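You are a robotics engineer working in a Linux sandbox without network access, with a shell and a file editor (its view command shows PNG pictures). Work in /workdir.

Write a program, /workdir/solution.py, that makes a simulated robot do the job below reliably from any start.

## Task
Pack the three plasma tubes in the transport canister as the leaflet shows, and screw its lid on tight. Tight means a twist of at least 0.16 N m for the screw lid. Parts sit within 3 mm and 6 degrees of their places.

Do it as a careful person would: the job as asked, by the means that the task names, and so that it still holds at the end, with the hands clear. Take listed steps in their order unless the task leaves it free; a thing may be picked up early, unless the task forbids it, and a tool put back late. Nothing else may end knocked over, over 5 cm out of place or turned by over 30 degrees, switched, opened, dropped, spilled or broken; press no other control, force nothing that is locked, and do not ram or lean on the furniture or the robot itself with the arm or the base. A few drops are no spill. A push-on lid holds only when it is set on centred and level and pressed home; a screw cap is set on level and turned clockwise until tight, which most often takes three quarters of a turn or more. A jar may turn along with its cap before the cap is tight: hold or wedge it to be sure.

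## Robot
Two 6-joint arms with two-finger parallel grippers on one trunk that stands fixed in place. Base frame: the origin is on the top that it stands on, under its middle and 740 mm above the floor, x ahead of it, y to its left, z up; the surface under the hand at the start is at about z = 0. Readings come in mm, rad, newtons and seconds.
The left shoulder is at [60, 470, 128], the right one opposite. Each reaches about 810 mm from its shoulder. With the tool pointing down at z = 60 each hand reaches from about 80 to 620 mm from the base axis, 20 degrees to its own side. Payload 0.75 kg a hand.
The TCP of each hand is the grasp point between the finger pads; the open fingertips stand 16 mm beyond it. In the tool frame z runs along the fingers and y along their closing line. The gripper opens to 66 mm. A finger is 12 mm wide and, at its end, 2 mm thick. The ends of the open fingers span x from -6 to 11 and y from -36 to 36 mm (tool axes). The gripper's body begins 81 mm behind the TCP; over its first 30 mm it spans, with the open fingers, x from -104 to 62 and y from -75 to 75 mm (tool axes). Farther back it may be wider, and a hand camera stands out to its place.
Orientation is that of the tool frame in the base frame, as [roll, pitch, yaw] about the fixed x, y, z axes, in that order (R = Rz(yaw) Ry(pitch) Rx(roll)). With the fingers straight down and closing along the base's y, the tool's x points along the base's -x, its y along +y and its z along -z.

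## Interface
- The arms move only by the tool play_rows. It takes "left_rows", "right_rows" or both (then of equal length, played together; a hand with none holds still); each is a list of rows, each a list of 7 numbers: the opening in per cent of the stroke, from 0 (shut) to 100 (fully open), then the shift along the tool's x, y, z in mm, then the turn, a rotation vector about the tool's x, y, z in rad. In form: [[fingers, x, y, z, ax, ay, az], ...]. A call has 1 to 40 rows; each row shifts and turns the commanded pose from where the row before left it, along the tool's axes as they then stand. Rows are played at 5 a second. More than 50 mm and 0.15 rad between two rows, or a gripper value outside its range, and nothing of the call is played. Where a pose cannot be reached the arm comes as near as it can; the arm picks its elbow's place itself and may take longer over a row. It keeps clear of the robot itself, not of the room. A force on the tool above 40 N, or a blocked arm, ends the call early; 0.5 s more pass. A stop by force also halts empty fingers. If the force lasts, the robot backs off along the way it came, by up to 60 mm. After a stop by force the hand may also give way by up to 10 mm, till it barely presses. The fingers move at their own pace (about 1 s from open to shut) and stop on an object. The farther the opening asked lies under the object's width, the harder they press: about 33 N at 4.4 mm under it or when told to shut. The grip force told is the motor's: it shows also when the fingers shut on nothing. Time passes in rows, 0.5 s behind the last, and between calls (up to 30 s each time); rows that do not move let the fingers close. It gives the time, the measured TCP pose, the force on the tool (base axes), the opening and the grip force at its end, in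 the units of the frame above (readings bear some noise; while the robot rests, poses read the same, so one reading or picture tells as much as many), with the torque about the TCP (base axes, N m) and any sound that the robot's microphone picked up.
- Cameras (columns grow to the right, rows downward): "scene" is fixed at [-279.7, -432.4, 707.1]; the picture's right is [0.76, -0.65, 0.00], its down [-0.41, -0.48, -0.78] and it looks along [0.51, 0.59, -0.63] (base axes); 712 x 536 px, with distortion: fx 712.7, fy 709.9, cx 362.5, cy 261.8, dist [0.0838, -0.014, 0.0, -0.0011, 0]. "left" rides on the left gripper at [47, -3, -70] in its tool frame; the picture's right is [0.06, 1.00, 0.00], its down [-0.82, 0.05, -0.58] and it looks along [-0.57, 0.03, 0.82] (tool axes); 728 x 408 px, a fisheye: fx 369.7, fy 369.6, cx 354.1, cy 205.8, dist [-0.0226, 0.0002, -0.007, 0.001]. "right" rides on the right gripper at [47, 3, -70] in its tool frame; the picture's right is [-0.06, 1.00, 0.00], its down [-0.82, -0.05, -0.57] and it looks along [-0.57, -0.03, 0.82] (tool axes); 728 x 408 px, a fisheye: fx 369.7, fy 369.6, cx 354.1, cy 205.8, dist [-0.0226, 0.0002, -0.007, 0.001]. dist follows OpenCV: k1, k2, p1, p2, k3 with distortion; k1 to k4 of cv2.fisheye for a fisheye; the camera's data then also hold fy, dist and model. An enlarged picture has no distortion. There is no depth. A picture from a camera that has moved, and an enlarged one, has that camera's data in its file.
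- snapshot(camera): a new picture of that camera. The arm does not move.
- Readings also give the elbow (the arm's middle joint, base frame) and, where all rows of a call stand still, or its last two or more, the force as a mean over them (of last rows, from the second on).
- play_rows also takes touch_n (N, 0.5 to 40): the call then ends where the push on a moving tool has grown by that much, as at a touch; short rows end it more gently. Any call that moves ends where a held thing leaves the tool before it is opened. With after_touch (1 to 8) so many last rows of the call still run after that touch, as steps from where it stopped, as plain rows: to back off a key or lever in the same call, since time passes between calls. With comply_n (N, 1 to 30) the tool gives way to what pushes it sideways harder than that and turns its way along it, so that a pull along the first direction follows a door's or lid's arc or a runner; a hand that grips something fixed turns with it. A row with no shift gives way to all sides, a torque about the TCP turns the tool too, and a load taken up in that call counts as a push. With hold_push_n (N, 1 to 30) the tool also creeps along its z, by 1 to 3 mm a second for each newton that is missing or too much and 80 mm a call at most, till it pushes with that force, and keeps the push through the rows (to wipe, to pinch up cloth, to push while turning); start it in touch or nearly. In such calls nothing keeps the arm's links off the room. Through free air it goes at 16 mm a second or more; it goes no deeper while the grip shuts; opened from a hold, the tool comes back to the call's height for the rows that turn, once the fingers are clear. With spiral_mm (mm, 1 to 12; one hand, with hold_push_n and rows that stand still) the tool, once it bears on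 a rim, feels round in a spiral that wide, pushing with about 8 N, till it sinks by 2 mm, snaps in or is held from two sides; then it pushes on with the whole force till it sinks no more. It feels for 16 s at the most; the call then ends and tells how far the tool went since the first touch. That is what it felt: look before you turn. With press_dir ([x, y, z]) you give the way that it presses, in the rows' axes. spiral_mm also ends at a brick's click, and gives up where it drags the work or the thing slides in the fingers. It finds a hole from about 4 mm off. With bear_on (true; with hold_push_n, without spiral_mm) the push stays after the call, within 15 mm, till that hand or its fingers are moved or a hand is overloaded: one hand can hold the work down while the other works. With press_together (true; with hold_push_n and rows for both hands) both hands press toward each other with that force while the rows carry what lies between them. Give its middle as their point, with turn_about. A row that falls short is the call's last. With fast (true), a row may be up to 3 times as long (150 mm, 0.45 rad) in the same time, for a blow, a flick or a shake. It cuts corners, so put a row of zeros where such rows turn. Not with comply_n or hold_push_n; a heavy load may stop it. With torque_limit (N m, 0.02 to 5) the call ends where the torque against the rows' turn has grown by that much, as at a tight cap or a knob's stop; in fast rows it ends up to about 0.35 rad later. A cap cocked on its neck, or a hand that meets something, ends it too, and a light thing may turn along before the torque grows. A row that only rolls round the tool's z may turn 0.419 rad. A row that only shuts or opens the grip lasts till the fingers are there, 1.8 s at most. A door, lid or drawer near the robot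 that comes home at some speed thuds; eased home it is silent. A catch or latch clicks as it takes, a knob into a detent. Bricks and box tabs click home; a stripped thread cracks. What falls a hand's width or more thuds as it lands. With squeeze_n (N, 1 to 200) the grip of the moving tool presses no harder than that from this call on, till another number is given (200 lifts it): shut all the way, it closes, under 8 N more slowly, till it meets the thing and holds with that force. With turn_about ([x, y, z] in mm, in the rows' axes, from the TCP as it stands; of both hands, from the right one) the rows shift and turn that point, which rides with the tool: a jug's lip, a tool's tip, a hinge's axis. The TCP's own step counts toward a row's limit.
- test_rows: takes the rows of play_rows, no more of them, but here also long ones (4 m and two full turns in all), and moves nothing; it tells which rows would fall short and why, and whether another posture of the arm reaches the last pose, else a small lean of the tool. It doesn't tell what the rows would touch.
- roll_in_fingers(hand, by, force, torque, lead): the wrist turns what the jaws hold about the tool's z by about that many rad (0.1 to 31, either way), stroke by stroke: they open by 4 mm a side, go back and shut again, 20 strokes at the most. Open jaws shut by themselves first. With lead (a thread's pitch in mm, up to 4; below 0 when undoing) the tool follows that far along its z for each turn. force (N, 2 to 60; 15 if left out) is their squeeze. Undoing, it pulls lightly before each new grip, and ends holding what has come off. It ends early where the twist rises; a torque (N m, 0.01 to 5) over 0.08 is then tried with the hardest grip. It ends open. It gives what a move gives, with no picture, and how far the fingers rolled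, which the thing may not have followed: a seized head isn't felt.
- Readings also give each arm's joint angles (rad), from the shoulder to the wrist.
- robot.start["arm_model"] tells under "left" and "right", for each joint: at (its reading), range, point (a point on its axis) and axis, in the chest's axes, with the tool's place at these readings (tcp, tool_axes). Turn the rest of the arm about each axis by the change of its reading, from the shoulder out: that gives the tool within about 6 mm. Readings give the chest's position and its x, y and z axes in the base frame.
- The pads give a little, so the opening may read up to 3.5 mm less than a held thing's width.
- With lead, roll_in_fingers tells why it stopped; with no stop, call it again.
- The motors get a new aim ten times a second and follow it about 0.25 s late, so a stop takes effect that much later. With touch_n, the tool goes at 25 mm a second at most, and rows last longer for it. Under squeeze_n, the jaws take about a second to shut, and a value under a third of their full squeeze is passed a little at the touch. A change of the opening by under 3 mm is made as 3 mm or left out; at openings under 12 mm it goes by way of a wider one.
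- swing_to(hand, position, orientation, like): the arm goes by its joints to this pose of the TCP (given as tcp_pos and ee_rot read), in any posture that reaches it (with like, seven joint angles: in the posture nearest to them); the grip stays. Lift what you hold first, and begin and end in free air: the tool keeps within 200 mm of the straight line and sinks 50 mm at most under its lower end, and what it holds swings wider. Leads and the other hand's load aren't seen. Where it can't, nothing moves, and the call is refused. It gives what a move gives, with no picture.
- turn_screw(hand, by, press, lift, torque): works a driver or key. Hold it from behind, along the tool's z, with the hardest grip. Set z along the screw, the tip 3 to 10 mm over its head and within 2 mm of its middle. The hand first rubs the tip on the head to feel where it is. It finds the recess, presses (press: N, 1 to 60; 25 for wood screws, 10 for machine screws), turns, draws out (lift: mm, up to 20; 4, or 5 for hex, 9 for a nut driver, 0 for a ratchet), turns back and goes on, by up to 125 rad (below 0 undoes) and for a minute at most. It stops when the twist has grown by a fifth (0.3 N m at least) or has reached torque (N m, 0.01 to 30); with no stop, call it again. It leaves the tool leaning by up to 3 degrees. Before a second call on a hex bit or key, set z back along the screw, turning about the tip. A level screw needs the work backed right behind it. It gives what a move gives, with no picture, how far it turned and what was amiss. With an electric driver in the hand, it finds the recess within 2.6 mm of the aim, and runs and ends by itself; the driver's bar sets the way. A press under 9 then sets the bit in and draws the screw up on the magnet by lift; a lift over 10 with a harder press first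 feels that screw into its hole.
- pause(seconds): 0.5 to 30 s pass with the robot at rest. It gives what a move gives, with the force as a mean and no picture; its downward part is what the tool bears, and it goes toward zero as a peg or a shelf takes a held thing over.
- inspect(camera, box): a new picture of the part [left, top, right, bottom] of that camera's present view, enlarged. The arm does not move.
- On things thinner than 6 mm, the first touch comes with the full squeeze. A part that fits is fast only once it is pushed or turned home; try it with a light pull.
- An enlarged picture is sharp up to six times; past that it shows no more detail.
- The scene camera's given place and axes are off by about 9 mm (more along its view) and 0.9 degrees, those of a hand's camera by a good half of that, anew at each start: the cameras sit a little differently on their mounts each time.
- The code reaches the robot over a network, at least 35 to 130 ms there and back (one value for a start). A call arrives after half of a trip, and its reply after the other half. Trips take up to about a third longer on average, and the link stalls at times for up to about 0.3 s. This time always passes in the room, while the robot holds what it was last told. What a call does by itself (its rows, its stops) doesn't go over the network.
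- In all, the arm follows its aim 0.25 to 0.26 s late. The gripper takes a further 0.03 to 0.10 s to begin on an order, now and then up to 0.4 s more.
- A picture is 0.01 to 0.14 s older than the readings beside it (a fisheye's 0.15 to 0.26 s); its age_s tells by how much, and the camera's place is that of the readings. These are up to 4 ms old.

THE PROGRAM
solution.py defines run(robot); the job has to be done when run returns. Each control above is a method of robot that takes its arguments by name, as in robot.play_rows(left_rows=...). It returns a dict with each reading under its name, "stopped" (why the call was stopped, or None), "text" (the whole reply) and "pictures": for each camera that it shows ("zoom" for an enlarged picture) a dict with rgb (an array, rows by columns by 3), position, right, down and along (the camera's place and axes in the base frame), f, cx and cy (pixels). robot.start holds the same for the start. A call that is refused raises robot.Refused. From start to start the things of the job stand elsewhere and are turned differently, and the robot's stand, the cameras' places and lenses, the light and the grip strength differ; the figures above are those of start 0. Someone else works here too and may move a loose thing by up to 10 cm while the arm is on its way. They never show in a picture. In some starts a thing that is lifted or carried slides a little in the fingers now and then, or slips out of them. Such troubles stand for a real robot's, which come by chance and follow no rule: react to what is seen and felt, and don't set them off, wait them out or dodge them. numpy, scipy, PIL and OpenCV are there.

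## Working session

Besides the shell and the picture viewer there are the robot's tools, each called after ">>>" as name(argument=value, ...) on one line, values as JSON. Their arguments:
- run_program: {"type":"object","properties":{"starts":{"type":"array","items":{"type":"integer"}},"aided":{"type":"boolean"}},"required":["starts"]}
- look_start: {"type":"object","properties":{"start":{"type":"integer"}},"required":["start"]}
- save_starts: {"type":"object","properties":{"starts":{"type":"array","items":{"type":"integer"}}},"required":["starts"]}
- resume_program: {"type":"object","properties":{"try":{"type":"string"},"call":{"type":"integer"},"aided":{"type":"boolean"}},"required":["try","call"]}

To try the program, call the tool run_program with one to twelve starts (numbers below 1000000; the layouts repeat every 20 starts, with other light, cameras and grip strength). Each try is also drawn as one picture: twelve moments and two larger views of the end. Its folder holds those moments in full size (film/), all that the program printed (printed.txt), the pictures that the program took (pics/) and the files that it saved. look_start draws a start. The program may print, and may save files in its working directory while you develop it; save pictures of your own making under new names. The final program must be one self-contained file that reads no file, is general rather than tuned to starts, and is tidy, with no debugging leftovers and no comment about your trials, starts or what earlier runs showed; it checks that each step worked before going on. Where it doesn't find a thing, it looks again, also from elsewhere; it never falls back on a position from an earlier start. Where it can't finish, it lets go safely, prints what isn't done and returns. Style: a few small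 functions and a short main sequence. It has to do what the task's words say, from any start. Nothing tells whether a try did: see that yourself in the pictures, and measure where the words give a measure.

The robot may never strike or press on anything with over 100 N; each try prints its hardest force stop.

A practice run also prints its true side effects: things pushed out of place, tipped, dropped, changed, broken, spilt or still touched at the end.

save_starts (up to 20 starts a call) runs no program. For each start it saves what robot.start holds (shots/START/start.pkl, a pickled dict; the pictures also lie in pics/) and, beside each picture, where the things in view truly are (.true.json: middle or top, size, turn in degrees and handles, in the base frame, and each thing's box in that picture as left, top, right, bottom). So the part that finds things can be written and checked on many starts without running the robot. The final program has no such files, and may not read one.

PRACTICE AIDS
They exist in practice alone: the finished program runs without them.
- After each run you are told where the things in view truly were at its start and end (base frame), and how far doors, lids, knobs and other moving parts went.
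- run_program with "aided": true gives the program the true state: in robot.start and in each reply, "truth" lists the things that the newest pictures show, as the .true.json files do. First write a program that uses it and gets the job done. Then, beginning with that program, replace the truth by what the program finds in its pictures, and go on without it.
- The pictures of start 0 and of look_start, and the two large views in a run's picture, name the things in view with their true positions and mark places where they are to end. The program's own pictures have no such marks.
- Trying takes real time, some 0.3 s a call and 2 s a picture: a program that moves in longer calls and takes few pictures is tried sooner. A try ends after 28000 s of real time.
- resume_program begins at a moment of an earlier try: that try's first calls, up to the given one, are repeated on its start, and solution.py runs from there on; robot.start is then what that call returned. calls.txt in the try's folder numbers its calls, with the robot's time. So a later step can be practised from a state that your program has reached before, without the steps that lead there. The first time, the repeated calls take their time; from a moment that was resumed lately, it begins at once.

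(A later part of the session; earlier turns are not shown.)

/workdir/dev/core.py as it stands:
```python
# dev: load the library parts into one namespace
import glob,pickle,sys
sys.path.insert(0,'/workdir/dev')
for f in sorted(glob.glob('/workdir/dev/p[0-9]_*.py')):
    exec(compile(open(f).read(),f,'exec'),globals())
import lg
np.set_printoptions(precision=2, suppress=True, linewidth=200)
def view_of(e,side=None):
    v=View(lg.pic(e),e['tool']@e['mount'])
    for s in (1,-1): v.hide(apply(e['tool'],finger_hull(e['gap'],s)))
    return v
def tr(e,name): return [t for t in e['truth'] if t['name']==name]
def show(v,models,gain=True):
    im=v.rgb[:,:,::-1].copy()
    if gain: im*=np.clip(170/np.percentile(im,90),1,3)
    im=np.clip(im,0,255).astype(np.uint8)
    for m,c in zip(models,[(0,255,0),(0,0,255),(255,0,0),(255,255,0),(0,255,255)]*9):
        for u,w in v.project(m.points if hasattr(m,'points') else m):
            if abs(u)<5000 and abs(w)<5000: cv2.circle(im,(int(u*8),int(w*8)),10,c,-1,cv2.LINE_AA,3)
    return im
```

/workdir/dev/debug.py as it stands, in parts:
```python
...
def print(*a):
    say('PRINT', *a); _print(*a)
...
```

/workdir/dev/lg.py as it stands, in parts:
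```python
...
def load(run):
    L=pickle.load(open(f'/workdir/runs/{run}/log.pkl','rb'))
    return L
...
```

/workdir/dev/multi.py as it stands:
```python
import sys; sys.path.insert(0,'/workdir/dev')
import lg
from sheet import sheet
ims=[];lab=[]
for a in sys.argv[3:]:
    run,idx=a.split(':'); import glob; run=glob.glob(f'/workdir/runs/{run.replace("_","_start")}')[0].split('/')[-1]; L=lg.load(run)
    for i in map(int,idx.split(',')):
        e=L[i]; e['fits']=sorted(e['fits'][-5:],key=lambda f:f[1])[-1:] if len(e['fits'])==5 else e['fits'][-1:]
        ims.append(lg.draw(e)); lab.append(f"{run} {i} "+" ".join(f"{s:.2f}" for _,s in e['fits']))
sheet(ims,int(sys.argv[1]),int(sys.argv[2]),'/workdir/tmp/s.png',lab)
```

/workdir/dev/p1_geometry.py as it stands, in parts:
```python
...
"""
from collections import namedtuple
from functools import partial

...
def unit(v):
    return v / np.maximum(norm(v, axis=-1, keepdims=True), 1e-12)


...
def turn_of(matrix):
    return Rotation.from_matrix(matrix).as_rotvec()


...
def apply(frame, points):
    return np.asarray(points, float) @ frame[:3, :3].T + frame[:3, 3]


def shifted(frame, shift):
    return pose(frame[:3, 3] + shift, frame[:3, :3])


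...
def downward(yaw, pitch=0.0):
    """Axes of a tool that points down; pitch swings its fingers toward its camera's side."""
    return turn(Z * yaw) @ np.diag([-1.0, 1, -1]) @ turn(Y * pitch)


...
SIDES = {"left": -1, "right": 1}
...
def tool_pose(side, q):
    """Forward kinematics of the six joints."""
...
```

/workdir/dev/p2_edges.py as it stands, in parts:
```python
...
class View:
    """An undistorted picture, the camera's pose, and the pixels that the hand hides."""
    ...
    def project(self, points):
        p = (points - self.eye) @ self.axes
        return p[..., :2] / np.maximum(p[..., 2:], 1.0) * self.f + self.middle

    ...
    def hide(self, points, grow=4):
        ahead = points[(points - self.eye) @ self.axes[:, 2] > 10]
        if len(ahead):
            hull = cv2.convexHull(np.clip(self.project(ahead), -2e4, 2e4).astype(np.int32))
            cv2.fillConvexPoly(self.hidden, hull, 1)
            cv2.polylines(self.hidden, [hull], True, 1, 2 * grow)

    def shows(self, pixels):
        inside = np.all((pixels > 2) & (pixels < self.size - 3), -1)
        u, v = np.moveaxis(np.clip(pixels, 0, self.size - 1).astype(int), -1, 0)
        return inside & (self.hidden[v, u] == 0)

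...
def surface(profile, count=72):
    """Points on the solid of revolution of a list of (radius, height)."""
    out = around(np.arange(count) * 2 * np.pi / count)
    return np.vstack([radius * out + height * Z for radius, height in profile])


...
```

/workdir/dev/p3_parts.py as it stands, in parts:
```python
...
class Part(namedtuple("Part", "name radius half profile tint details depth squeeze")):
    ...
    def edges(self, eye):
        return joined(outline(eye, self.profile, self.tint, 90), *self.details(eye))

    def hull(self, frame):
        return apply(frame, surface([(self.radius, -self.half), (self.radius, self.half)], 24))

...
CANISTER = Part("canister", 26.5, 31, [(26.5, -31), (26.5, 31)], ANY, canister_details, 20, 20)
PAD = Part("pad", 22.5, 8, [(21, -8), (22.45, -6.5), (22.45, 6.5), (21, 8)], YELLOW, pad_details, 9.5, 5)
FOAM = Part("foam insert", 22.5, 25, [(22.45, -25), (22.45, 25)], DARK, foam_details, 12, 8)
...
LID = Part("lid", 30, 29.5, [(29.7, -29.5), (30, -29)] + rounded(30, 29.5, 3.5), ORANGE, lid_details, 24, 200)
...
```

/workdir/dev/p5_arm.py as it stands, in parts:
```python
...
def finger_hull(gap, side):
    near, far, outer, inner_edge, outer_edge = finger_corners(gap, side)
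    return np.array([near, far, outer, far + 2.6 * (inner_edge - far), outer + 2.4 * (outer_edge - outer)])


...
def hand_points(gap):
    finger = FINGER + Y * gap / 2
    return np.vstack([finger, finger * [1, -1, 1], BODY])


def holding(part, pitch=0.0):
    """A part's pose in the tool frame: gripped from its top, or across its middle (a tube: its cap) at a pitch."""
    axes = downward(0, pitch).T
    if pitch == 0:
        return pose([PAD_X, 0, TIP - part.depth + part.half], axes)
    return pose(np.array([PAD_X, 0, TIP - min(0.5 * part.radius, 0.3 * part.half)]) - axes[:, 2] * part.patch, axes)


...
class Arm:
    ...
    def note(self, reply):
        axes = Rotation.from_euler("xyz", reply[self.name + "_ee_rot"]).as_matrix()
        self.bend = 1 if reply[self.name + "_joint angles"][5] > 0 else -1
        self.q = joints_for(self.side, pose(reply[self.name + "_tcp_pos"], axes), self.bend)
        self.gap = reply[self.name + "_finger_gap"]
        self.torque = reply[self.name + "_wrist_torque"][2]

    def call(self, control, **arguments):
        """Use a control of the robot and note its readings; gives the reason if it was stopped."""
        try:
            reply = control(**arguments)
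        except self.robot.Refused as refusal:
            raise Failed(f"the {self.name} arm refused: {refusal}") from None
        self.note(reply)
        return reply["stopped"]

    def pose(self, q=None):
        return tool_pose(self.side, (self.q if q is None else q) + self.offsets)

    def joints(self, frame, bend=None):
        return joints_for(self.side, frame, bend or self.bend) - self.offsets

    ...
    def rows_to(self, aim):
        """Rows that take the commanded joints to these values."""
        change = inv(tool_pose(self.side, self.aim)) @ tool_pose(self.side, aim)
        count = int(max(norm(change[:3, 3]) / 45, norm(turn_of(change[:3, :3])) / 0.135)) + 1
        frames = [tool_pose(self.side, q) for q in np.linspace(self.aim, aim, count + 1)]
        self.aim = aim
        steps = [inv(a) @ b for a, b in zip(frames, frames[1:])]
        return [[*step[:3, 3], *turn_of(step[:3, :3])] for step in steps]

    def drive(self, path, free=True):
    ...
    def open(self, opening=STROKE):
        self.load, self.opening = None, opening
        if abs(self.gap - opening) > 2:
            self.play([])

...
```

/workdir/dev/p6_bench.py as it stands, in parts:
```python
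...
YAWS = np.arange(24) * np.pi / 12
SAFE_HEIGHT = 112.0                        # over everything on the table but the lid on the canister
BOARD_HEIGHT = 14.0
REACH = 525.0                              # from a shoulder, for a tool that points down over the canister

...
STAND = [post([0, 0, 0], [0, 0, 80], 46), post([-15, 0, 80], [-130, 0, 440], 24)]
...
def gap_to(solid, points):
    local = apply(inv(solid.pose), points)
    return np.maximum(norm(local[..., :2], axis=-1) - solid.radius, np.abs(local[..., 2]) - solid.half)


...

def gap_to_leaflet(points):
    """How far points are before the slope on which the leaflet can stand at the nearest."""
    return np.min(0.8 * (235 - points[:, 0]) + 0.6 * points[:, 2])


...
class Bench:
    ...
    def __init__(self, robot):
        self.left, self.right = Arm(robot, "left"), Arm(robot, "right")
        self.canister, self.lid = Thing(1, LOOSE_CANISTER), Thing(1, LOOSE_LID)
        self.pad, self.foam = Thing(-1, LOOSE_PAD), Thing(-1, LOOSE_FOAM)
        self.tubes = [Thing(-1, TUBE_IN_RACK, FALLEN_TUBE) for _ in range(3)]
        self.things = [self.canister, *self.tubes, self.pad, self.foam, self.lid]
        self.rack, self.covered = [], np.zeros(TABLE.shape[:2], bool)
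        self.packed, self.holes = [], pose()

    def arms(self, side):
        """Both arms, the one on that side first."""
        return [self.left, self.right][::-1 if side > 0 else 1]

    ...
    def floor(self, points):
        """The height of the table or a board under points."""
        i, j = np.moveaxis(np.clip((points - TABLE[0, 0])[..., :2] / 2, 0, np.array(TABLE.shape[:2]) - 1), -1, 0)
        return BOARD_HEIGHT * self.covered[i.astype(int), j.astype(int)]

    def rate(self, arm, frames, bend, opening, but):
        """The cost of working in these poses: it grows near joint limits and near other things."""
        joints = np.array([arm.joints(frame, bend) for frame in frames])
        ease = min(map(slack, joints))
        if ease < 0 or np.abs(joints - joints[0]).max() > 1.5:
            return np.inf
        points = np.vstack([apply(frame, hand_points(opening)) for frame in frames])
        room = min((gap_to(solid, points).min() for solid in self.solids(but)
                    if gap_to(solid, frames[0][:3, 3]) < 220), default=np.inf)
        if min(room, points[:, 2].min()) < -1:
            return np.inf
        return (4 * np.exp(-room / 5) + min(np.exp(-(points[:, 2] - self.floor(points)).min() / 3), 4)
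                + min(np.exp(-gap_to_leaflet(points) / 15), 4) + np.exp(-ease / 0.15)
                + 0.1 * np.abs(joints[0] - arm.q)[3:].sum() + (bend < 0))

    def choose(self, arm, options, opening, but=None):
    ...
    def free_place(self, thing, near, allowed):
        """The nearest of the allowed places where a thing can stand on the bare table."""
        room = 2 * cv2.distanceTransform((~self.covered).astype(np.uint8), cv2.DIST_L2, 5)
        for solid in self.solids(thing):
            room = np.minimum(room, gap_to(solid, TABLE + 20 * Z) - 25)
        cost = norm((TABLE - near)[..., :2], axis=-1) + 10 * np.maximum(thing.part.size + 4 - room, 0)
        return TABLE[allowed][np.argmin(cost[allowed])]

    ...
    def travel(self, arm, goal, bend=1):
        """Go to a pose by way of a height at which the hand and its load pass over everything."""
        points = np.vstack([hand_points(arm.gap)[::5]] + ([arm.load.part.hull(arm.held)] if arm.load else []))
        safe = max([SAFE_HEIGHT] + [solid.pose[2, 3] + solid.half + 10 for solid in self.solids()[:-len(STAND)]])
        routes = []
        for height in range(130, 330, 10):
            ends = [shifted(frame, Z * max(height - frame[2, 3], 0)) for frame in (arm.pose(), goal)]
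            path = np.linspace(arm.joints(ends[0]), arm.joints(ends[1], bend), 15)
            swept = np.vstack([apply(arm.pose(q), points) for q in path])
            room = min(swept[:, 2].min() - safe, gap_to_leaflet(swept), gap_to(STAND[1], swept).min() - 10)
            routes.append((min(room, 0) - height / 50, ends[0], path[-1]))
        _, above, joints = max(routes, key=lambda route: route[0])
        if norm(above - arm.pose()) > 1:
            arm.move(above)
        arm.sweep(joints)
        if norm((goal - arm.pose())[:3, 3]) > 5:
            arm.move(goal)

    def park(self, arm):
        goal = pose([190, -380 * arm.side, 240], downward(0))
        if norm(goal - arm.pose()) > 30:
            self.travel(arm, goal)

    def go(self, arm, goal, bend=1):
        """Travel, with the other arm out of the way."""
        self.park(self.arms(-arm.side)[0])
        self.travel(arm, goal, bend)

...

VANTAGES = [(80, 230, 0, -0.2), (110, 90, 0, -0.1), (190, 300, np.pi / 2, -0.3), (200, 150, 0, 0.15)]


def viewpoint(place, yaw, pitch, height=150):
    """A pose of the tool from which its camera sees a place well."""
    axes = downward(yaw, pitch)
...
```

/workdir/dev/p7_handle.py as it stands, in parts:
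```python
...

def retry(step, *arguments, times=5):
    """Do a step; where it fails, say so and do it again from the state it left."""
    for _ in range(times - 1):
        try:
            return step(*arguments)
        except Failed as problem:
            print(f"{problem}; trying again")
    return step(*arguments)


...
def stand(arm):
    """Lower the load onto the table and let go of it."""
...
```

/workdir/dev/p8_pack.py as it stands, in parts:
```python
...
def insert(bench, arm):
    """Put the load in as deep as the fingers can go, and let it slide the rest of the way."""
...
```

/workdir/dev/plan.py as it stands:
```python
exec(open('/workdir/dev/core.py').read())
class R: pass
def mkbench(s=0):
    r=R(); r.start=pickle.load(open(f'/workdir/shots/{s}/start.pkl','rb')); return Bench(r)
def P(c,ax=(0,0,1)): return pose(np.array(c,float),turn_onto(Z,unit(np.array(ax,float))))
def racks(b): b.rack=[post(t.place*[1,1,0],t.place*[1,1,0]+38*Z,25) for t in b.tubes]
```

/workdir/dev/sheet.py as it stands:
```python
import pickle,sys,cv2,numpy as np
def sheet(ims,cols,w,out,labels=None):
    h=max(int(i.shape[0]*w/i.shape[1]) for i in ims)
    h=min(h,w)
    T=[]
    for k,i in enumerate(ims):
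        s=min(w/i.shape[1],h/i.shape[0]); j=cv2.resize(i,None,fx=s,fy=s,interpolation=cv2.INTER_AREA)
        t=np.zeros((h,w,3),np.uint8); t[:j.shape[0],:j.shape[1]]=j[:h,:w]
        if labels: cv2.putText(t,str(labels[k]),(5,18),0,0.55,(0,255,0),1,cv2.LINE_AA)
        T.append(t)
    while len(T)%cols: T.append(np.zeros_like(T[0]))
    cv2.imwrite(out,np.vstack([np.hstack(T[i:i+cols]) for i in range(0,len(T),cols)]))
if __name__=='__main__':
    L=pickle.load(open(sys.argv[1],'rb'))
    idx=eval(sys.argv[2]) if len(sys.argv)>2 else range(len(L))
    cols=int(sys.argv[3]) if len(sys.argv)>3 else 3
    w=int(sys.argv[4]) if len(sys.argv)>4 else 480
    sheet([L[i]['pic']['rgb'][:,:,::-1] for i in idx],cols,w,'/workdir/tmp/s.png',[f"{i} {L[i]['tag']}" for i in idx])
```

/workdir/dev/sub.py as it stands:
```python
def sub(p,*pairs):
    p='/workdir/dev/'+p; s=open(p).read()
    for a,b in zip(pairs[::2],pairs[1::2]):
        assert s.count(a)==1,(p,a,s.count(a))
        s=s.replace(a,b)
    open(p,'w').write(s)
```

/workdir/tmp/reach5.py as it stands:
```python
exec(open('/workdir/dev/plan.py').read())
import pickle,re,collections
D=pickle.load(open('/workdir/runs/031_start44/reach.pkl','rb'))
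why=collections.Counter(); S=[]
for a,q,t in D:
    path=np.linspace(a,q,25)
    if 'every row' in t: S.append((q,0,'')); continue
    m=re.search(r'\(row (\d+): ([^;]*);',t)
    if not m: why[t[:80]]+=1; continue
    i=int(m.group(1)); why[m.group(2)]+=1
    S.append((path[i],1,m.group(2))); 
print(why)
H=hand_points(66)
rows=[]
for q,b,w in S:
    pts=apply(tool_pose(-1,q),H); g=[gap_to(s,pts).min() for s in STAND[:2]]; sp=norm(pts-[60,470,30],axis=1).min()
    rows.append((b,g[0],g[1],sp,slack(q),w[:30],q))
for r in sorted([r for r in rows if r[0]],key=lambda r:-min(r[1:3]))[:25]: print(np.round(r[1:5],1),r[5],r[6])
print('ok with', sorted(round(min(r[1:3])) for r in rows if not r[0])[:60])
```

```bash
cd /workdir; for r in 027_start36 028_start48 029_start40 029_start42 029_start58; do echo == $r; awk '/STEP set_lid_on/{f=1} /STEP screw_on/{f=0} f' runs/$r/say.txt | cut -c1-200; done
```

```text
== 027_start36
[200 p58 t276] STEP set_lid_on
[205 p59 t292]   see lid [  91.2 -222.6   37.9] ax[0.01 0.01 1.  ] 0.94 1.00  T[89.0, -220.0, 41.0] t0 y-30.0
[211 p59 t299]   gripped right lid gap 58.80 cost 1.07 bend 1 off [1.39 0.91 0.68] q [ 1.43 -0.16  2.34  0.03  0.97  0.69]
[217 p59 t308]   pried
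[222 p60 t318]   load [ 6.  -0.3 20.2] ax[ 0.01  0.02 -1.  ] 0.87 0.80 gap 59.10
[223 p61 t318]   see canister [142.9  -1.3  28.4] ax[ 0.01 -0.    1.  ] 0.89 0.61  T[139.0, 0.0, 31.0] t0 y-104.0
[229 p61 t325]   hover [ 0.66 -0.15  6.92]
[230 p61 t326]   lowered [-0.17 -0.27  0.13] [1.7, 2.8, 7.2]
== 028_start48
[204 p58 t314] STEP set_lid_on
[209 p59 t327]   see lid [ 163.9 -139.1   25.6] ax[-0.1  -0.99 -0.01] 0.86 1.00  T[167.0, -134.0, 30.0] t90 y175.0
[215 p59 t335]   gripped right lid gap 58.50 cost 2.89 bend 1 off [3.08 0.74 1.88] q [0.92 0.08 2.55 1.78 0.61 1.02]
[220 p60 t347]   load [ 4.9 -0.1  1.9] ax[-0.68 -0.01 -0.73] 0.92 0.74 gap 58.50
[223 p60 t353]   stood
[227 p61 t360]   see lid [ 172.7 -126.8   25.7] ax[-0.01  0.   -1.  ] 0.98 1.00 FLIP T[175.0, -123.0, 30.0] t180 y22.0
[227 p61 t360] PRINT the lid lies differently; trying again
[231 p62 t366]   see lid [ 172.6 -126.4   25.3] ax[ 0. -0. -1.] 0.97 1.00  T[175.0, -123.0, 30.0] t180 y22.0
[237 p62 t375]   gripped right lid gap 58.50 cost 4.06 bend 1 off [-0.91  0.52 -1.02] q [ 1.66  0.3   2.1  -0.91  1.06  2.18]
[242 p63 t386]   load [ 1.1 -0.1  9.4] ax[0.69 0.   0.73] 0.72 0.79 gap 58.50
[245 p63 t391]   stood
[249 p64 t404]   see lid [ 162.5 -128.2   26.5] ax[ 1.   -0.02  0.  ] 0.98 1.00  T[166.0, -124.0, 30.0] t90 y-91.0
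[249 p64 t404] PRINT the lid lies differently; trying again
[253 p65 t410]   see lid [ 162.4 -127.9   26.9] ax[ 1.   -0.02  0.  ] 1.00 1.00  T[166.0, -124.0, 30.0] t90 y-91.0
[256 p65 t415]   gripped right lid gap 58.50 cost 5.83 bend 1 off [-1.13  1.64 -1.51] q [0.98 0.53 1.71 0.58 1.49 0.72]
[261 p66 t426]   load [ 3.6  0.1 -0.1] ax[-0.71  0.   -0.7 ] 0.86 0.73 gap 58.50
[264 p66 t432]   stood
[268 p67 t437]   see lid [ 169.9 -129.1   26.1] ax[ 0.01 -0.    1.  ] 0.96 1.00  T[172.0, -126.0, 30.0] t0 y-11.0
[273 p67 t444]   gripped right lid gap 59.00 cost 1.84 bend 1 off [-0.52  0.97 -2.83] q [1.25 0.17 1.98 0.03 0.97 1.9 ]
[279 p68 t458]   load [ 3.2 -0.1 20.5] ax[ 0.    0.01 -1.  ] 0.96 0.78 gap 58.80
[280 p69 t458]   see canister [166.2  34.8  27.5] ax[ 0.02 -0.    1.  ] 0.87 0.59  T[167.0, 37.0, 31.0] t0 y-69.0
[286 p69 t465]   hover [-0.65  0.23  7.77]
[287 p69 t466]   lowered [ 0.37 -0.64 -0.06] [-2.6, -8.1, 1.6]
== 029_start40
[198 p58 t377] STEP set_lid_on
[203 p59 t393]   see lid [ 243.3 -235.9   27.7] ax[ 0.01  0.   -1.  ] 0.99 1.00  T[245.0, -232.0, 30.0] t180 y177.0
[209 p59 t404]   gripped right lid gap 58.90 cost 5.67 bend 1 off [-0.44  1.31  1.6 ] q [ 1.4   0.02  2.54 -1.2   0.81  2.36]
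[214 p60 t418]   load [ 2.4 -0.1  5.3] ax[0.71 0.01 0.7 ] 0.96 0.78 gap 58.90
[217 p60 t425]   stood
[222 p61 t442]   see lid [ 225.7 -274.8   29.8] ax[ 1.   -0.01  0.02] 0.97 1.00  T[229.0, -273.0, 30.0] t90 y-89.0
[226 p61 t450]   gripped right lid gap 58.90 cost 6.38 bend 1 off [ 0.25 -1.17  0.2 ] q [0.47 0.32 2.09 0.53 1.4  0.12]
[231 p62 t462]   load [ 3.6 -0.2  7.1] ax[-0.71 -0.01 -0.71] 0.97 0.78 gap 58.90
[234 p62 t469]   stood
[238 p63 t477]   see lid [ 229.3 -269.1   27.8] ax[ 0.   -0.01  1.  ] 0.95 1.00  T[231.0, -267.0, 30.0] t0 y174.0
[244 p63 t488]   gripped right lid gap 58.60 cost 2.00 bend 1 off [ 1.37 -0.54  0.1 ] q [ 0.85 -0.11  2.34  0.03  0.9   1.4 ]
[249 p64 t502]   load [ 5.5 -0.1 20.1] ax[ 0.01 -0.   -1.  ] 0.80 0.79 gap 58.60
[250 p65 t502]   see canister [182.2  15.5  28.8] ax[ 0. -0.  1.] 0.87 0.66  T[181.0, 16.0, 31.0] t0 y-111.0
[256 p65 t514]   hover [-0.55  1.09  7.31]
[258 p65 t517] PRINT the lid caught on the way in; trying again
[261 p66 t522]   load [ 5.   0.1 19.5] ax[ 0.05 -0.02 -1.  ] 0.96 0.78 gap 58.60
[262 p67 t522]   see canister [182.4  14.9  28.9] ax[ 0. -0.  1.] 0.89 0.63  T[181.0, 16.0, 31.0] t0 y-111.0
[267 p67 t531]   hover [-0.29 -0.28  7.67]
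[268 p67 t533]   lowered [0.48 1.02 1.06] [0.2, 0.9, 4.1]
== 029_start42
[217 p60 t410] STEP set_lid_on
[221 p61 t420]   see lid [ 140.  -208.8   34.1] ax[0.17 0.03 0.99] 0.97 1.00  T[131.0, -206.0, 34.0] t10 y-111.0
[225 p61 t427]   gripped right lid gap 59.00 cost 0.91 bend 1 off [ 0.14  0.02 -0.54] q [ 1.16 -0.02  2.23  0.21  1.06  0.55]
[230 p62 t444]   load [ 3.4 -0.1 22.9] ax[ 0.   -0.01 -1.  ] 0.96 0.78 gap 59.00
[231 p63 t444]   see canister [115.6 -43.2  31.2] ax[-0.01  0.01  1.  ] 0.82 0.60  T[103.0, -41.0, 31.0] t0 y-128.0
[237 p63 t454]   hover [ 0.46  0.05 10.42]
[239 p63 t458] PRINT the lid caught on the way in; trying again
[242 p64 t463]   load [ 2.7  0.4 20.4] ax[ 0.04 -0.08 -1.  ] 0.71 0.78 gap 59.50
[243 p65 t463]   see canister [120.  -48.9  30.7] ax[-0.01  0.01  1.  ] 0.79 0.62  T[108.0, -46.0, 31.0] t0 y-121.0
[246 p65 t469]   hover [-0.03 -0.21  8.36]
[247 p65 t471]   lowered [-0.52 -0.53 -0.1 ] [1.4, 1.1, 4.5]
== 029_start58
[241 p63 t467] STEP set_lid_on
[245 p64 t478]   see lid [ 106.1 -133.6   40.4] ax[ 0.1  -0.    0.99] 0.97 1.00  T[103.0, -133.0, 41.0] t6 y-116.0
[251 p64 t488]   gripped right lid gap 58.60 cost 1.22 bend 1 off [ 3.11  0.61 -0.52] q [1.35 0.11 2.03 0.13 1.03 0.43]
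[257 p64 t500]   pried
[262 p65 t513]   load [ 6.9 -0.  20.3] ax[-0.02 -0.01 -1.  ] 0.82 0.79 gap 58.60
[263 p66 t513]   see canister [141.3  32.2  26.3] ax[ 0.02 -0.02  1.  ] 0.78 0.29  T[139.0, 31.0, 31.0] t0 y-117.0
[263 p66 t513] PRINT the canister is not where it was; trying again
[269 p68 t536]   see canister [141.9  35.4  31.4] ax[-0.02  0.01  1.  ] 0.80 0.63  T[139.0, 31.0, 31.0] t0 y-117.0
[273 p69 t555]   load [ 6.9 -0.1 20.3] ax[-0.02 -0.01 -1.  ] 0.68 0.80 gap 58.60
[274 p70 t555]   see canister [141.8  31.7  28.5] ax[ 0.03 -0.02  1.  ] 0.70 0.29  T[139.0, 31.0, 31.0] t0 y-117.0
[274 p70 t555] PRINT the canister is not where it was; trying again
[280 p72 t579]   see canister [141.8  35.7  31.9] ax[-0.02  0.01  1.  ] 0.77 0.63  T[139.0, 31.0, 31.0] t0 y-117.0
[284 p73 t597]   load [ 6.9 -0.  20.3] ax[-0.02 -0.01 -1.  ] 0.67 0.80 gap 58.60
[285 p74 t597]   see canister [141.9  31.5  28.7] ax[ 0.03 -0.02  1.  ] 0.73 0.30  T[139.0, 31.0, 31.0] t0 y-117.0
[285 p74 t597] PRINT the canister is not where it was; trying again
[292 p76 t622]   see canister [141.5  35.6  31.6] ax[-0.02  0.01  1.  ] 0.77 0.63  T[139.0, 31.0, 31.0] t0 y-117.0
[296 p77 t641]   load [ 6.8 -0.1 20.3] ax[-0.02 -0.01 -1.  ] 0.65 0.80 gap 58.60
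[297 p78 t641]   see canister [141.7  31.6  29.1] ax[ 0.01 -0.01  1.  ] 0.88 0.21  T[139.0, 31.0, 31.0] t0 y-117.0
[297 p78 t641] PRINT the canister is not where it was; trying again
[303 p80 t664]   see canister [141.1  35.6  32.3] ax[-0.02  0.01  1.  ] 0.78 0.62  T[139.0, 31.0, 31.0] t0 y-117.0
[307 p81 t682]   load [ 6.8 -0.1 20.3] ax[-0.02 -0.01 -1.  ] 0.66 0.79 gap 58.60
[308 p82 t682]   see canister [143.3  30.6  29. ] ax[ 0.08 -0.06  1.  ] 0.59 0.30  T[139.0, 31.0, 31.0] t0 y-117.0
[308 p82 t682] PRINT Stopped: the canister is not where it was. Not done: set the lid on; screw the lid further; screw the lid down; tighten the lid; check the lid.
[308 p82 t682] STEP clear_hands
[312 p83 t690]   load [ 6.8 -0.1 20.3] ax[-0.02 -0.01 -1.  ] 0.64 0.80 gap 58.60
[315 p83 t697]   stood
[319 p83 t711] END real 667.40
```

```bash
cd /workdir; python3 dev/multi.py 3 520 029_58:65,66 029_42:62,63 029_40:64,65
```

```text
(no output)
```

View /workdir/tmp/s.png

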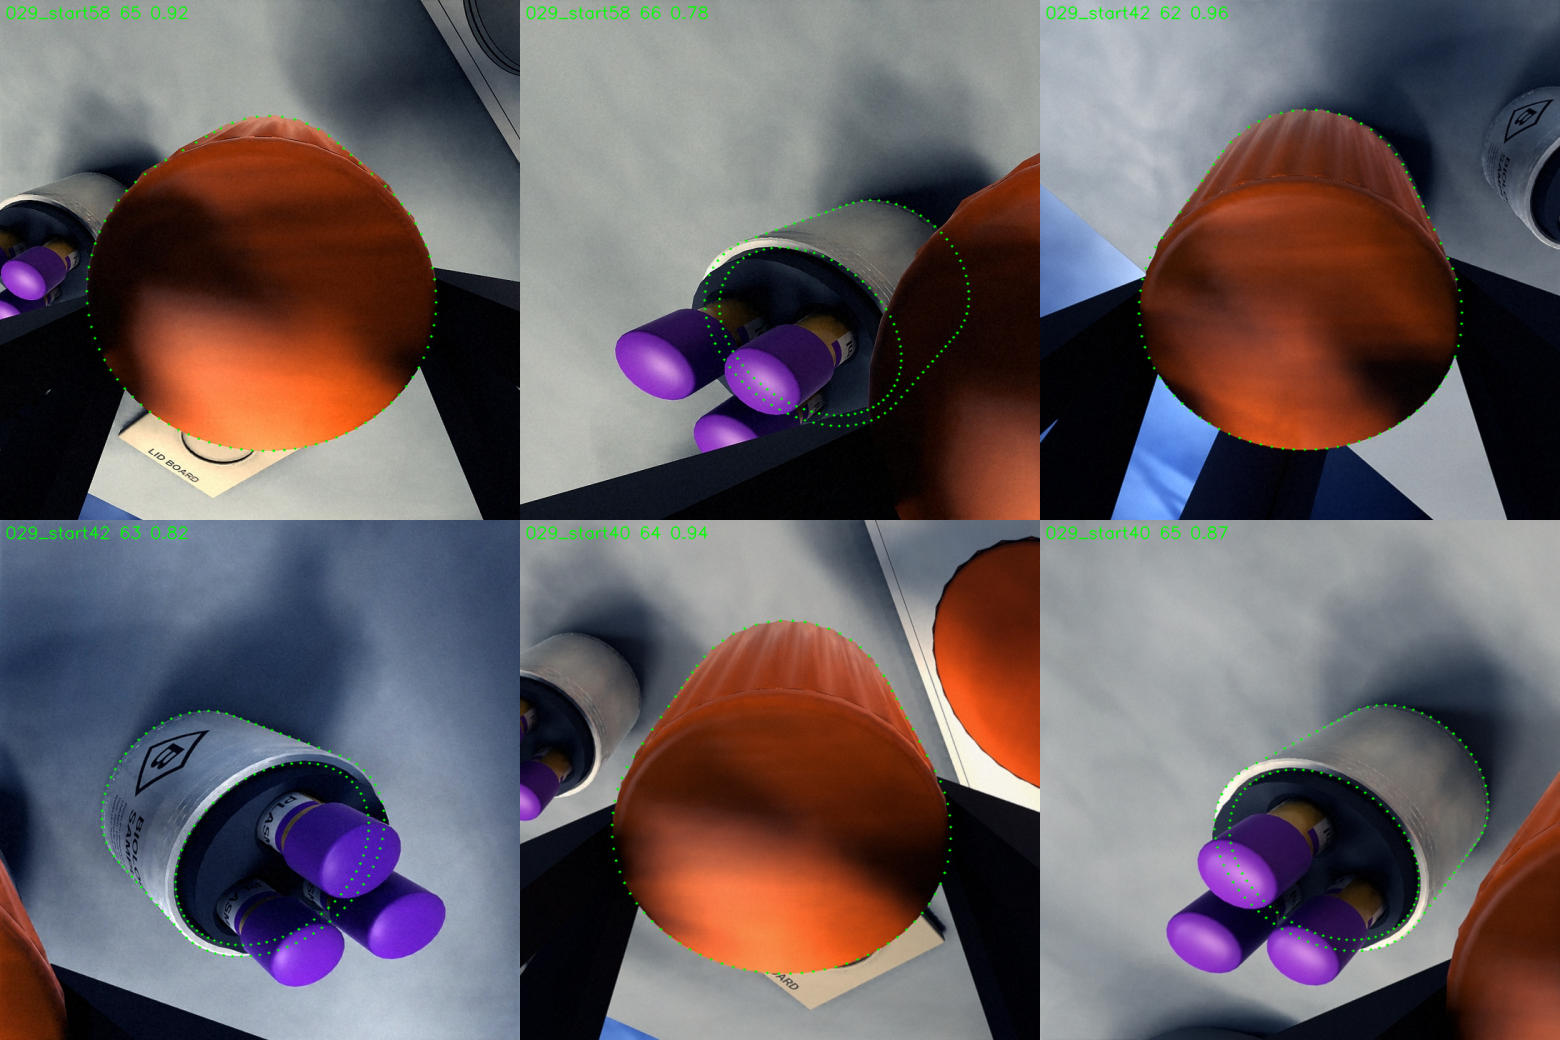

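```bash
cd /workdir; cat > tmp/vis.py <<'E'
exec(open('/workdir/dev/plan.py').read())
import pickle,glob
ms=[]
for f in sorted(glob.glob('/workdir/runs/02[6-9]_start*/log.pkl')):
    L=pickle.load(open(f,'rb'))
    for cam in 'left','right':
        e=[e for e in L if e['cam']==cam and 'mount' in e]
        if e: ms.append((cam,e[-1]['mount']))
pickle.dump(ms,open('/workdir/tmp/mounts.pkl','wb'))
P=np.array([m[:3,3] for c,m in ms]); print(len(P),P.mean(0),P.std(0),P.min(0),P.max(0))
def vis(part,mount,held,off,foot=114):
    tool=pose([0,0,0],downward(0)); tool[2,3]=foot-part.foot(tool@held)
    cam=tool@mount; c=apply(tool,[off[0],off[1],0])*[1,1,0]+31*Z
    v=View(dict(rgb=np.zeros((400,500,3)),f=100,cx=250,cy=200),cam)
    for s in (1,-1): v.hide(apply(tool,finger_hull(2*part.radius-1,s)),1)
    v.hide(part.hull(tool@held),1)
    pts=c+CANISTER.edges(v.eye-c).points; p=(pts-v.eye)@v.axes
    th=np.arctan2(norm(p[:,:2],axis=1),p[:,2]); uv=369.7*th[:,None]*unit(p[:,:2])+[354,206]
    return (v.shows(v.project(pts))&(uv>4).all(1)&(uv<[724,404]).all(1)).mean()
for part in LID,FOAM,PAD:
  print(part.name)
  for foot in (114,):
    for x in (-12,-7,0,5,10):
        row=[]
        for y in (75,90,105,120,135):
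            r=[vis(part,m,shifted(holding(part),dx*X),(x,s*y),foot) for c,m in ms[::2] for dx in (-2,3) for s in (1,-1)]
            row.append(f'{np.min(r):.2f}/{np.mean(r):.2f}')
        print(foot,x,row)
E
python3 tmp/vis.py
```

```text
28 [ 48.39   0.37 -70.83] [5.22 3.81 5.28] [ 38.66  -6.18 -78.46] [ 55.97   6.46 -55.89]
lid
114 -12 ['0.49/0.63', '0.57/0.80', '0.72/0.93', '0.90/0.99', '1.00/1.00']
114 -7 ['0.56/0.70', '0.63/0.87', '0.85/0.98', '1.00/1.00', '1.00/1.00']
114 0 ['0.60/0.79', '0.73/0.94', '0.91/0.99', '1.00/1.00', '1.00/1.00']
114 5 ['0.57/0.84', '0.77/0.96', '0.91/0.99', '0.94/1.00', '0.97/1.00']
114 10 ['0.49/0.86', '0.72/0.95', '0.84/0.97', '0.87/0.98', '0.89/0.99']
foam insert
114 -12 ['0.66/0.90', '0.87/0.98', '0.98/1.00', '1.00/1.00', '1.00/1.00']
114 -7 ['0.77/0.97', '0.99/1.00', '1.00/1.00', '1.00/1.00', '1.00/1.00']
114 0 ['0.95/1.00', '0.96/1.00', '1.00/1.00', '1.00/1.00', '1.00/1.00']
114 5 ['0.88/0.98', '0.89/0.99', '0.91/0.99', '0.93/1.00', '0.96/1.00']
114 10 ['0.76/0.95', '0.79/0.96', '0.84/0.97', '0.87/0.98', '0.89/0.99']
pad
114 -12 ['0.59/0.74', '0.71/0.85', '0.78/0.92', '0.86/0.97', '0.96/1.00']
114 -7 ['0.65/0.83', '0.79/0.92', '0.86/0.97', '0.97/1.00', '1.00/1.00']
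114 0 ['0.82/0.95', '0.95/0.99', '1.00/1.00', '1.00/1.00', '1.00/1.00']
114 5 ['0.91/0.99', '0.93/1.00', '0.96/1.00', '1.00/1.00', '1.00/1.00']
114 10 ['0.86/0.97', '0.87/0.98', '0.89/0.99', '0.91/0.99', '0.94/1.00']
```

```bash
cd /workdir; cat > tmp/t44.py <<'E'
exec(open('/workdir/dev/plan.py').read())
import pickle,sys
M=pickle.load(open(f'/workdir/runs/{sys.argv[1]}/moves.pkl','rb'))
for m in M:
    if int(sys.argv[2])<=m['n']<=int(sys.argv[3]):
        s=SIDES[m['arm']]
        f=tool_pose(s,m['q']); pts=apply(f,hand_points(m['gap']))
        a=tool_pose(s,m['aim'])
        print(m['n'], m['at'].round(1), m['q'].round(2), 'aim-q',((m['aim']-m['q'])*1e3).round(), m['F'], [round(gap_to(s,pts).min()) for s in STAND[:2]])
E
python3 tmp/t44.py 029_start42 228 249; python3 tmp/t44.py 029_start40 248 270;  python3 tmp/t44.py 027_start36 220 232
```

```text
229 [ 35.3  32.  166.3] [ 1.63  0.54  1.    0.04  1.64 -2.44] aim-q [ -4.   6.  -8.  15.   5. -10.] [1.1, -16.8, -4.9] [68, 16]
232 [114.  -46.2 152.7] [ 1.45  0.26  1.48  0.04  1.44 -2.62] aim-q [ -5. -29.   1.  11.  -2.  -4.] [1.9, 15.0, 1.4] [55, 69]
233 [114.6 -45.8 129.1] [ 1.45  0.26  1.56  0.04  1.34 -2.62] aim-q [-3. 11.  1. 11.  1. -3.] [0.3, -0.2, 4.5] [37, 63]
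234 [114.7 -46.  120.2] [ 1.45  0.27  1.58  0.04  1.31 -2.61] aim-q [ -3.  11.   6.  14.  -5. -10.] [1.2, -0.2, 5.6] [34, 60]
235 [115.7 -46.1 119.3] [ 1.45  0.28  1.58  0.04  1.31 -2.61] aim-q [ -2.   9.   8.  22.  -8. -14.] [1.6, 3.0, 12.4] [35, 60]
236 [114.2 -46.1 120.4] [ 1.45  0.27  1.58  0.04  1.31 -2.62] aim-q [ -1. -15.   5.  17.  -4.  -7.] [2.6, 11.7, 4.5] [34, 60]
237 [114.  -46.  120.4] [ 1.45  0.27  1.58  0.05  1.3  -2.62] aim-q [  1.  16. -10.  15.   8.  -5.] [-0.2, -7.0, 2.6] [33, 60]
238 [115.1 -44.5 117.1] [ 1.45  0.27  1.59  0.04  1.28 -2.62] aim-q [ 0. 27. 10. 23. -3. -5.] [2.3, 4.4, 17.4] [33, 59]
239 [112.4 -46.9 125.6] [ 1.45  0.27  1.57  0.05  1.33 -2.62] aim-q [ -5. -26. -13.  13.   8.  -8.] [-0.2, 1.4, -6.8] [35, 61]
240 [112.2 -47.4 165.2] [ 1.45  0.25  1.46  0.05  1.47 -2.62] aim-q [ -4. -26. -13.  11.   7.  -5.] [0.2, 1.8, -6.5] [68, 72]
241 [ 39.5  27.3 167.1] [ 1.62  0.51  1.05  0.04  1.61 -2.45] aim-q [  4.   8. -11.  15.   7.   3.] [2.9, -17.4, -5.3] [68, 20]
244 [115.3 -51.5 156.3] [ 1.42  0.19  1.58  0.09  1.33 -2.64] aim-q [ -9. -29.   5.  15.  -3. -14.] [2.2, 13.9, 1.8] [61, 79]
245 [118.3 -52.1 124.8] [ 1.42  0.21  1.66  0.09  1.23 -2.66] aim-q [-6.  8.  5. 13. -3. -8.] [-0.9, 1.2, 4.3] [39, 73]
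246 [118.6 -52.7 115.4] [ 1.41  0.22  1.68  0.09  1.2  -2.66] aim-q [-4. 10.  4. 11. -2. -4.] [-0.3, 0.1, 4.8] [37, 71]
247 [118.1 -53.  106.9] [ 1.42  0.22  1.7   0.09  1.17 -2.66] aim-q [-1. 12.  0. 12.  0. -8.] [1.4, 1.1, 4.5] [35, 68]
249 [122.8 -56.5  97.9] [1.39 0.28 1.65 0.13 1.25 2.7 ] aim-q [-2. 20. 14. 11. -2.  0.] [1.3, 7.9, 17.9] [39, 75]
248 [261.4 -50.4 164.7] [ 1.13  0.39  1.25  0.01  1.5  -2.76] aim-q [ 1. 16.  2.  6. -2. -7.] [0.8, 0.1, 4.2] [157, 219]
251 [178.6  11.1 154.9] [ 1.33  0.5   1.1   0.01  1.53 -2.56] aim-q [ 0. 13. -8.  7.  1.  1.] [-2.4, -14.1, -2.9] [95, 130]
252 [178.6  12.1 122.8] [ 1.33  0.51  1.19  0.01  1.42 -2.57] aim-q [-0. 14.  2. 10.  3. -2.] [0.4, 1.4, 4.6] [84, 121]
253 [177.4  11.4 113.6] [ 1.33  0.51  1.21  0.02  1.4  -2.56] aim-q [ 2. 12.  6.  8. -5.  1.] [0.8, 0.9, 4.1] [80, 117]
254 [177.4  11.2 112. ] [ 1.33  0.52  1.22  0.02  1.39 -2.57] aim-q [  1. -10.   4.   8.  -4.   1.] [1.6, 7.1, 1.4] [79, 117]
255 [177.4  11.1 111.9] [ 1.33  0.51  1.22  0.02  1.39 -2.56] aim-q [ -0. -11.   3.   8.  -4.   2.] [2.2, 6.7, 1.1] [80, 117]
256 [177.7  12.5 112.2] [ 1.33  0.51  1.22  0.02  1.38 -2.56] aim-q [ -1. -12.  -9.   8.   2.  -2.] [-0.6, 0.8, -1.9] [80, 117]
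257 [179.2  13.1 109.5] [ 1.33  0.51  1.23  0.02  1.36 -2.56] aim-q [ 0. 19.  8.  9. -0. -1.] [1.6, 5.2, 11.9] [80, 117]
258 [179.2  12.5 119.7] [ 1.33  0.51  1.2   0.01  1.41 -2.56] aim-q [  1. -14. -12.  10.   8.  -1.] [-1.4, -2.8, -6.2] [84, 120]
259 [178.9  13.5 163.3] [ 1.33  0.51  1.05  0.01  1.56 -2.56] aim-q [ -0. -22. -13.  11.   9.  -1.] [0.2, -0.4, -6.6] [99, 133]
260 [259.6 -54.7 166.8] [ 1.12  0.37  1.27  0.02  1.49 -2.77] aim-q [ -1. -25.   3.   5.  -6.  -1.] [6.7, 17.4, 2.1] [156, 219]
263 [180.3  10.5 157.1] [ 1.33  0.45  1.17  0.01  1.44 -2.55] aim-q [  2.  16. -11.   4.  -1.   1.] [-3.7, -14.5, -3.8] [96, 130]
264 [179.7   9.4 121.9] [ 1.33  0.47  1.26  0.    1.34 -2.55] aim-q [ 3. 16. -2.  6. -1. -1.] [1.0, 1.6, 5.9] [84, 120]
265 [178.4   9.8 112.1] [ 1.34  0.48  1.28  0.    1.32 -2.55] aim-q [ 2. 15. -0.  9. -4. -6.] [0.5, -2.9, 3.7] [79, 116]
266 [178.    9.9 111.6] [ 1.34  0.48  1.29  0.    1.31 -2.55] aim-q [ 1. 15. -3. 10. -2. -4.] [0.0, -1.0, 3.2] [78, 116]
267 [178.   10.2 111.8] [ 1.34  0.48  1.28  0.    1.31 -2.55] aim-q [ -0.  14. -14.  11.   5.  -4.] [-2.8, -13.8, -1.3] [79, 116]
268 [178.8  11.5 105.2] [ 1.33  0.48  1.29  0.01  1.29 -2.55] aim-q [ 1. 12.  8.  9. -7. -3.] [0.2, 0.9, 4.1] [76, 114]
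270 [182.2   9.2 100.8] [1.3  0.49 1.3  0.06 1.29 2.8 ] aim-q [ 1. 38. 16.  4.  4.  6.] [2.8, 10.7, 21.7] [80, 125]
220 [211.6 -67.  171. ] [ 1.21  0.26  1.42  0.03  1.48 -2.78] aim-q [-7. 11. -5.  9.  3. -6.] [-5.2, -10.8, -4.0] [123, 175]
221 [211.7 -66.8 163.1] [ 1.21  0.26  1.44  0.03  1.44 -2.78] aim-q [-2. 10.  8.  5. -2. -6.] [0.2, 2.0, 4.7] [120, 173]
224 [140.1  -6.6 155.1] [ 1.41  0.4   1.26 -0.    1.49 -2.58] aim-q [ -1.  12. -10.   7.   8.  -0.] [-1.2, -14.6, -4.4] [66, 97]
225 [140.3  -6.8 121.1] [ 1.41  0.42  1.34 -0.01  1.39 -2.57] aim-q [-0.  7.  6. 12. -3. -3.] [0.5, 3.2, 5.5] [53, 87]
226 [140.2  -5.9 113.8] [ 1.41  0.42  1.35 -0.01  1.36 -2.57] aim-q [ -0.   6.  13.  11. -10.  -3.] [0.7, 2.9, 4.6] [52, 85]
227 [138.9  -6.2 111.7] [ 1.41  0.42  1.36 -0.01  1.36 -2.57] aim-q [ -2. -10.  13.  12. -10.  -5.] [1.5, 5.2, 1.7] [50, 83]
228 [139.2  -6.3 110.5] [ 1.41  0.42  1.37 -0.    1.35 -2.57] aim-q [ -5. -11.   8.  12.  -4.  -7.] [1.0, 10.4, 2.6] [49, 83]
229 [139.5  -6.2 111.4] [ 1.41  0.42  1.36 -0.    1.36 -2.57] aim-q [ -5. -13.  -8.  12.   5.  -8.] [-0.8, -5.7, -7.3] [50, 84]
230 [138.7  -6.4 104.6] [ 1.41  0.43  1.38 -0.    1.33 -2.57] aim-q [ -1.   9.   6.  12.  -3. -10.] [1.7, 2.8, 7.2] [47, 81]
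232 [142.3  -8.5 100.8] [1.39 0.41 1.41 0.02 1.3  2.81] aim-q [-1. 32. 20.  4. -0. -1.] [1.2, 4.0, 18.8] [45, 81]
```

```bash
cd /workdir; cat >> tmp/reach5.py <<'E'
for R,back in (0,0),(30,200),(40,200),(35,260),(45,260):
    W=np.vstack([H]+([surface([(R,-z) for z in range(100,back+1,20)],8)] if R else []))
    G=np.array([min(gap_to(s,apply(tool_pose(-1,q),W)).min() for s in STAND[:2]) for q,b,w in S]); B=np.array([b for q,b,w in S])>0
    near=G<60
    print(R,back,[(t,int((B&near&(G>t)).sum()),int((~B&(G<t)).sum())) for t in (0,4,8,12,16,20)])
E
python3 tmp/reach5.py | tail -5; cat dev/layouts.py; ls dev tmp | head -120
```

```text
0 0 [(0, 112, 12), (4, 62, 27), (8, 24, 46), (12, 8, 57), (16, 6, 81), (20, 3, 104)]
30 200 [(0, 110, 12), (4, 59, 27), (8, 21, 46), (12, 5, 57), (16, 3, 81), (20, 1, 104)]
40 200 [(0, 109, 12), (4, 56, 27), (8, 20, 46), (12, 5, 57), (16, 2, 82), (20, 0, 105)]
35 260 [(0, 103, 13), (4, 53, 28), (8, 19, 49), (12, 4, 60), (16, 2, 85), (20, 0, 107)]
45 260 [(0, 98, 16), (4, 53, 31), (8, 19, 50), (12, 3, 61), (16, 1, 85), (20, 0, 111)]
import json,glob
for s in range(20):
    T={}
    for k in (s,s+20):
        for f in glob.glob(f'/workdir/shots/{k}/pics/*.true.json'):
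            for t in json.load(open(f))['things']:
                if t['name']=='plasma tube': T.setdefault('tubes',set()).add(tuple(int(x) for x in t['centre'][:2]))
                else: T[t['name']]=t
    f=lambda n:(f"{tuple(int(x) for x in T[n]['centre'])}t{T[n]['tilt']}" if n in T else '-').replace(' ','')
    g=lambda n:(f"{tuple(int(x) for x in T[n]['centre'][:2])}y{T[n]['yaw']:.0f}" if n in T else '-').replace(' ','')
    print(s,'can',f('transport canister')[:-6]+')','pad',f('absorbent pad'),'foam',f('foam insert'),'lid',f('screw lid'),'tubes',str(sorted(T.get('tubes',[]))).replace(' ',''),'lb',g('lid board'),'leaf',g('canister leaflet'))
dev:
build.sh
core.py
debug.py
exp0.py
exp_reach.py
fitkin.py
kin0.py
layouts.py
lg.py
loads.py
main.py
multi.py
mv.py
old
old3
p1_geometry.py
p2_edges.py
p3_parts.py
p4_find.py
p5_arm.py
p6_bench.py
p7_handle.py
p8_pack.py
plan.py
plot.py
sheet.py
show.sh
sub.py
t_base.py
t_close.py
t_phys.py
t_servo.py
truecam.py
vis0.py

tmp:
D.pkl
S.pkl
c0.png
c10.png
c16.png
cam0.pkl
cam10.pkl
cam16.pkl
can1.py
can2.py
can3.py
creep.py
det.py
det2.py
det3.py
dims.py
dims2.py
dims3.py
dims4.py
e1.py
fing.py
fing2.py
h.py
kp.py
kp2.py
lidt.py
m.py
main.py
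mounts.pkl
pole.py
reach.py
reach2.py
reach3.py
reach4.py
reach5.py
s.png
s2.png
sc0.png
sc12.png
sc16.png
sc4.png
sc8.png
sq.py
sq2.py
t1.py
t2.py
t3.py
t4.py
t44.py
t5.py
t6.py
t7.py
tan.py
vis.py
w.py
yaw.py
```

```bash
cd /workdir/dev; cat sub.py; cat > /tmp/ed1.py <<'E'
import sys; sys.path.insert(0,'/workdir/dev')
from sub import sub
sub('p5_arm.py',
'''        self.note(reply)
        return reply["stopped"]
''','''        self.note(reply)
        return reply["stopped"] or "out of reach" in reply["text"]
''',
'''gives the reason if it was stopped."""''','''tells whether it was stopped or fell short."""''',
'''        change = inv(tool_pose(self.side, self.aim)) @ tool_pose(self.side, aim)
        count = int(max(norm(change[:3, 3]) / 45, norm(turn_of(change[:3, :3])) / 0.135)) + 1
        frames = [tool_pose(self.side, q) for q in np.linspace(self.aim, aim, count + 1)]
        self.aim = aim
        steps = [inv(a) @ b for a, b in zip(frames, frames[1:])]
        return [[*step[:3, 3], *turn_of(step[:3, :3])] for step in steps]
''','''        for count in itertools.count(2):
            frames = [tool_pose(self.side, q) for q in np.linspace(self.aim, aim, count)]
            steps = [inv(a) @ b for a, b in zip(frames, frames[1:])]
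            rows = [np.r_[step[:3, 3], turn_of(step[:3, :3])] for step in steps]
            if all(norm(row[:3]) < 45 and norm(row[3:]) < 0.135 for row in rows):
                self.aim = aim
                return rows
''')
sub('p1_geometry.py','from collections import namedtuple\n','import itertools\nfrom collections import namedtuple\n')
sub('p6_bench.py',
'SAFE_HEIGHT = 112.0 ','SAFE_HEIGHT = 118.0 ',
'''REACH = 525.0 ''','''VANTAGES = [(80, 230, 0, -0.2), (110, 90, 0, -0.1), (190, 300, np.pi / 2, -0.3), (200, 150, 0, 0.15)]
REACH = 525.0 ''',
'''

VANTAGES = [(80, 230, 0, -0.2), (110, 90, 0, -0.1), (190, 300, np.pi / 2, -0.3), (200, 150, 0, 0.15)]

''','''
''',
'''def gap_to_leaflet(points):''','''def gap_to_robot(points):
    """How far points are from the room that the arms leave round their feet and the stand."""
    feet = [norm(points - [60, y, 30], axis=1).min() - 132 for y in (470, -470)]
    return min(*feet, *(gap_to(solid, points).min() - 10 for solid in STAND[:2]))


def gap_to_leaflet(points):''',
'''        self.packed, self.holes = [], pose()
''','''        self.packed, self.holes = [], pose()
        self.visited, self.shunned = None, []      # the last pose gone to, and those after which a step failed
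''',
'''it grows near joint limits and near other things."""''','''it grows near joint limits, other things and earlier failures."""''',
'''        if min(room, points[:, 2].min()) < -1:
            return np.inf
        return (4 * np.exp(-room / 5) + min(np.exp(-(points[:, 2] - self.floor(points)).min() / 3), 4)
                + min(np.exp(-gap_to_leaflet(points) / 15), 4) + np.exp(-ease / 0.15)
                + 0.1 * np.abs(joints[0] - arm.q)[3:].sum() + (bend < 0))
''','''        room = min(room, gap_to_robot(points))
        if min(room, points[:, 2].min()) < -1:
            return np.inf
        return (4 * np.exp(-room / 5) + min(np.exp(-(points[:, 2] - self.floor(points)).min() / 3), 4)
                + min(np.exp(-gap_to_leaflet(points) / 15), 4) + np.exp(-ease / 0.15)
                + 0.1 * np.abs(joints[0] - arm.q)[3:].sum() + (bend < 0)
                + sum(np.exp(-norm((frames[0] - old) * [1, 1, 1, 0.015]) / 0.6) for old in self.shunned))
''',
'''gap_to(STAND[1], swept).min() - 10)''','''gap_to_robot(swept) - 5)''',
'''        self.park(self.arms(-arm.side)[0])
''','''        self.visited = goal
        self.park(self.arms(-arm.side)[0])
''',
'''room = 2 * cv2.distanceTransform((~self.covered).astype(np.uint8), cv2.DIST_L2, 5)''',
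'''room = 2 * np.minimum(cv2.distanceTransform((~self.covered).astype(np.uint8), cv2.DIST_L2, 5), 100)''')
sub('p7_handle.py',
'''def retry(step, *arguments, times=5):
    """Do a step; where it fails, say so and do it again from the state it left."""
    for _ in range(times - 1):
        try:
            return step(*arguments)
        except Failed as problem:
            print(f"{problem}; trying again")
    return step(*arguments)
''','''def retry(step, bench, *arguments, times=8):
    """Do a step; where it fails, say so and do it again from the state it left, in another way if there is one."""
    bench.shunned = []
    for _ in range(times - 1):
        try:
            return step(bench, *arguments)
        except Failed as problem:
            print(f"{problem}; trying again")
            bench.shunned.append(bench.visited)
    return step(bench, *arguments)
''')
sub('p6_bench.py','self.visited, self.shunned = None, []  ','self.visited, self.shunned = pose(), []')
E
python3 /tmp/ed1.py; grep -n "VANTAGES =" -A3 p6_bench.py; tail -12 p6_bench.py
```

```text
def sub(p,*pairs):
    p='/workdir/dev/'+p; s=open(p).read()
    for a,b in zip(pairs[::2],pairs[1::2]):
        assert s.count(a)==1,(p,a,s.count(a))
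        s=s.replace(a,b)
    open(p,'w').write(s)
8:VANTAGES = [(80, 230, 0, -0.2), (110, 90, 0, -0.1), (190, 300, np.pi / 2, -0.3), (200, 150, 0, 0.15)]
9-REACH = 525.0                              # from a shoulder, for a tool that points down over the canister
10-
11-
        missing = [thing.part.name for thing in things if thing.pose is None]
        if missing:
            raise Failed("not found: " + ", ".join(missing))


def viewpoint(place, yaw, pitch, height=150):
    """A pose of the tool from which its camera sees a place well."""
    axes = downward(yaw, pitch)
    start = place + 30 * axes[:, 0]
    return pose(start + axes[:, 2] * (max(height, place[2] + 75) - start[2]) / axes[2, 2], axes)
```

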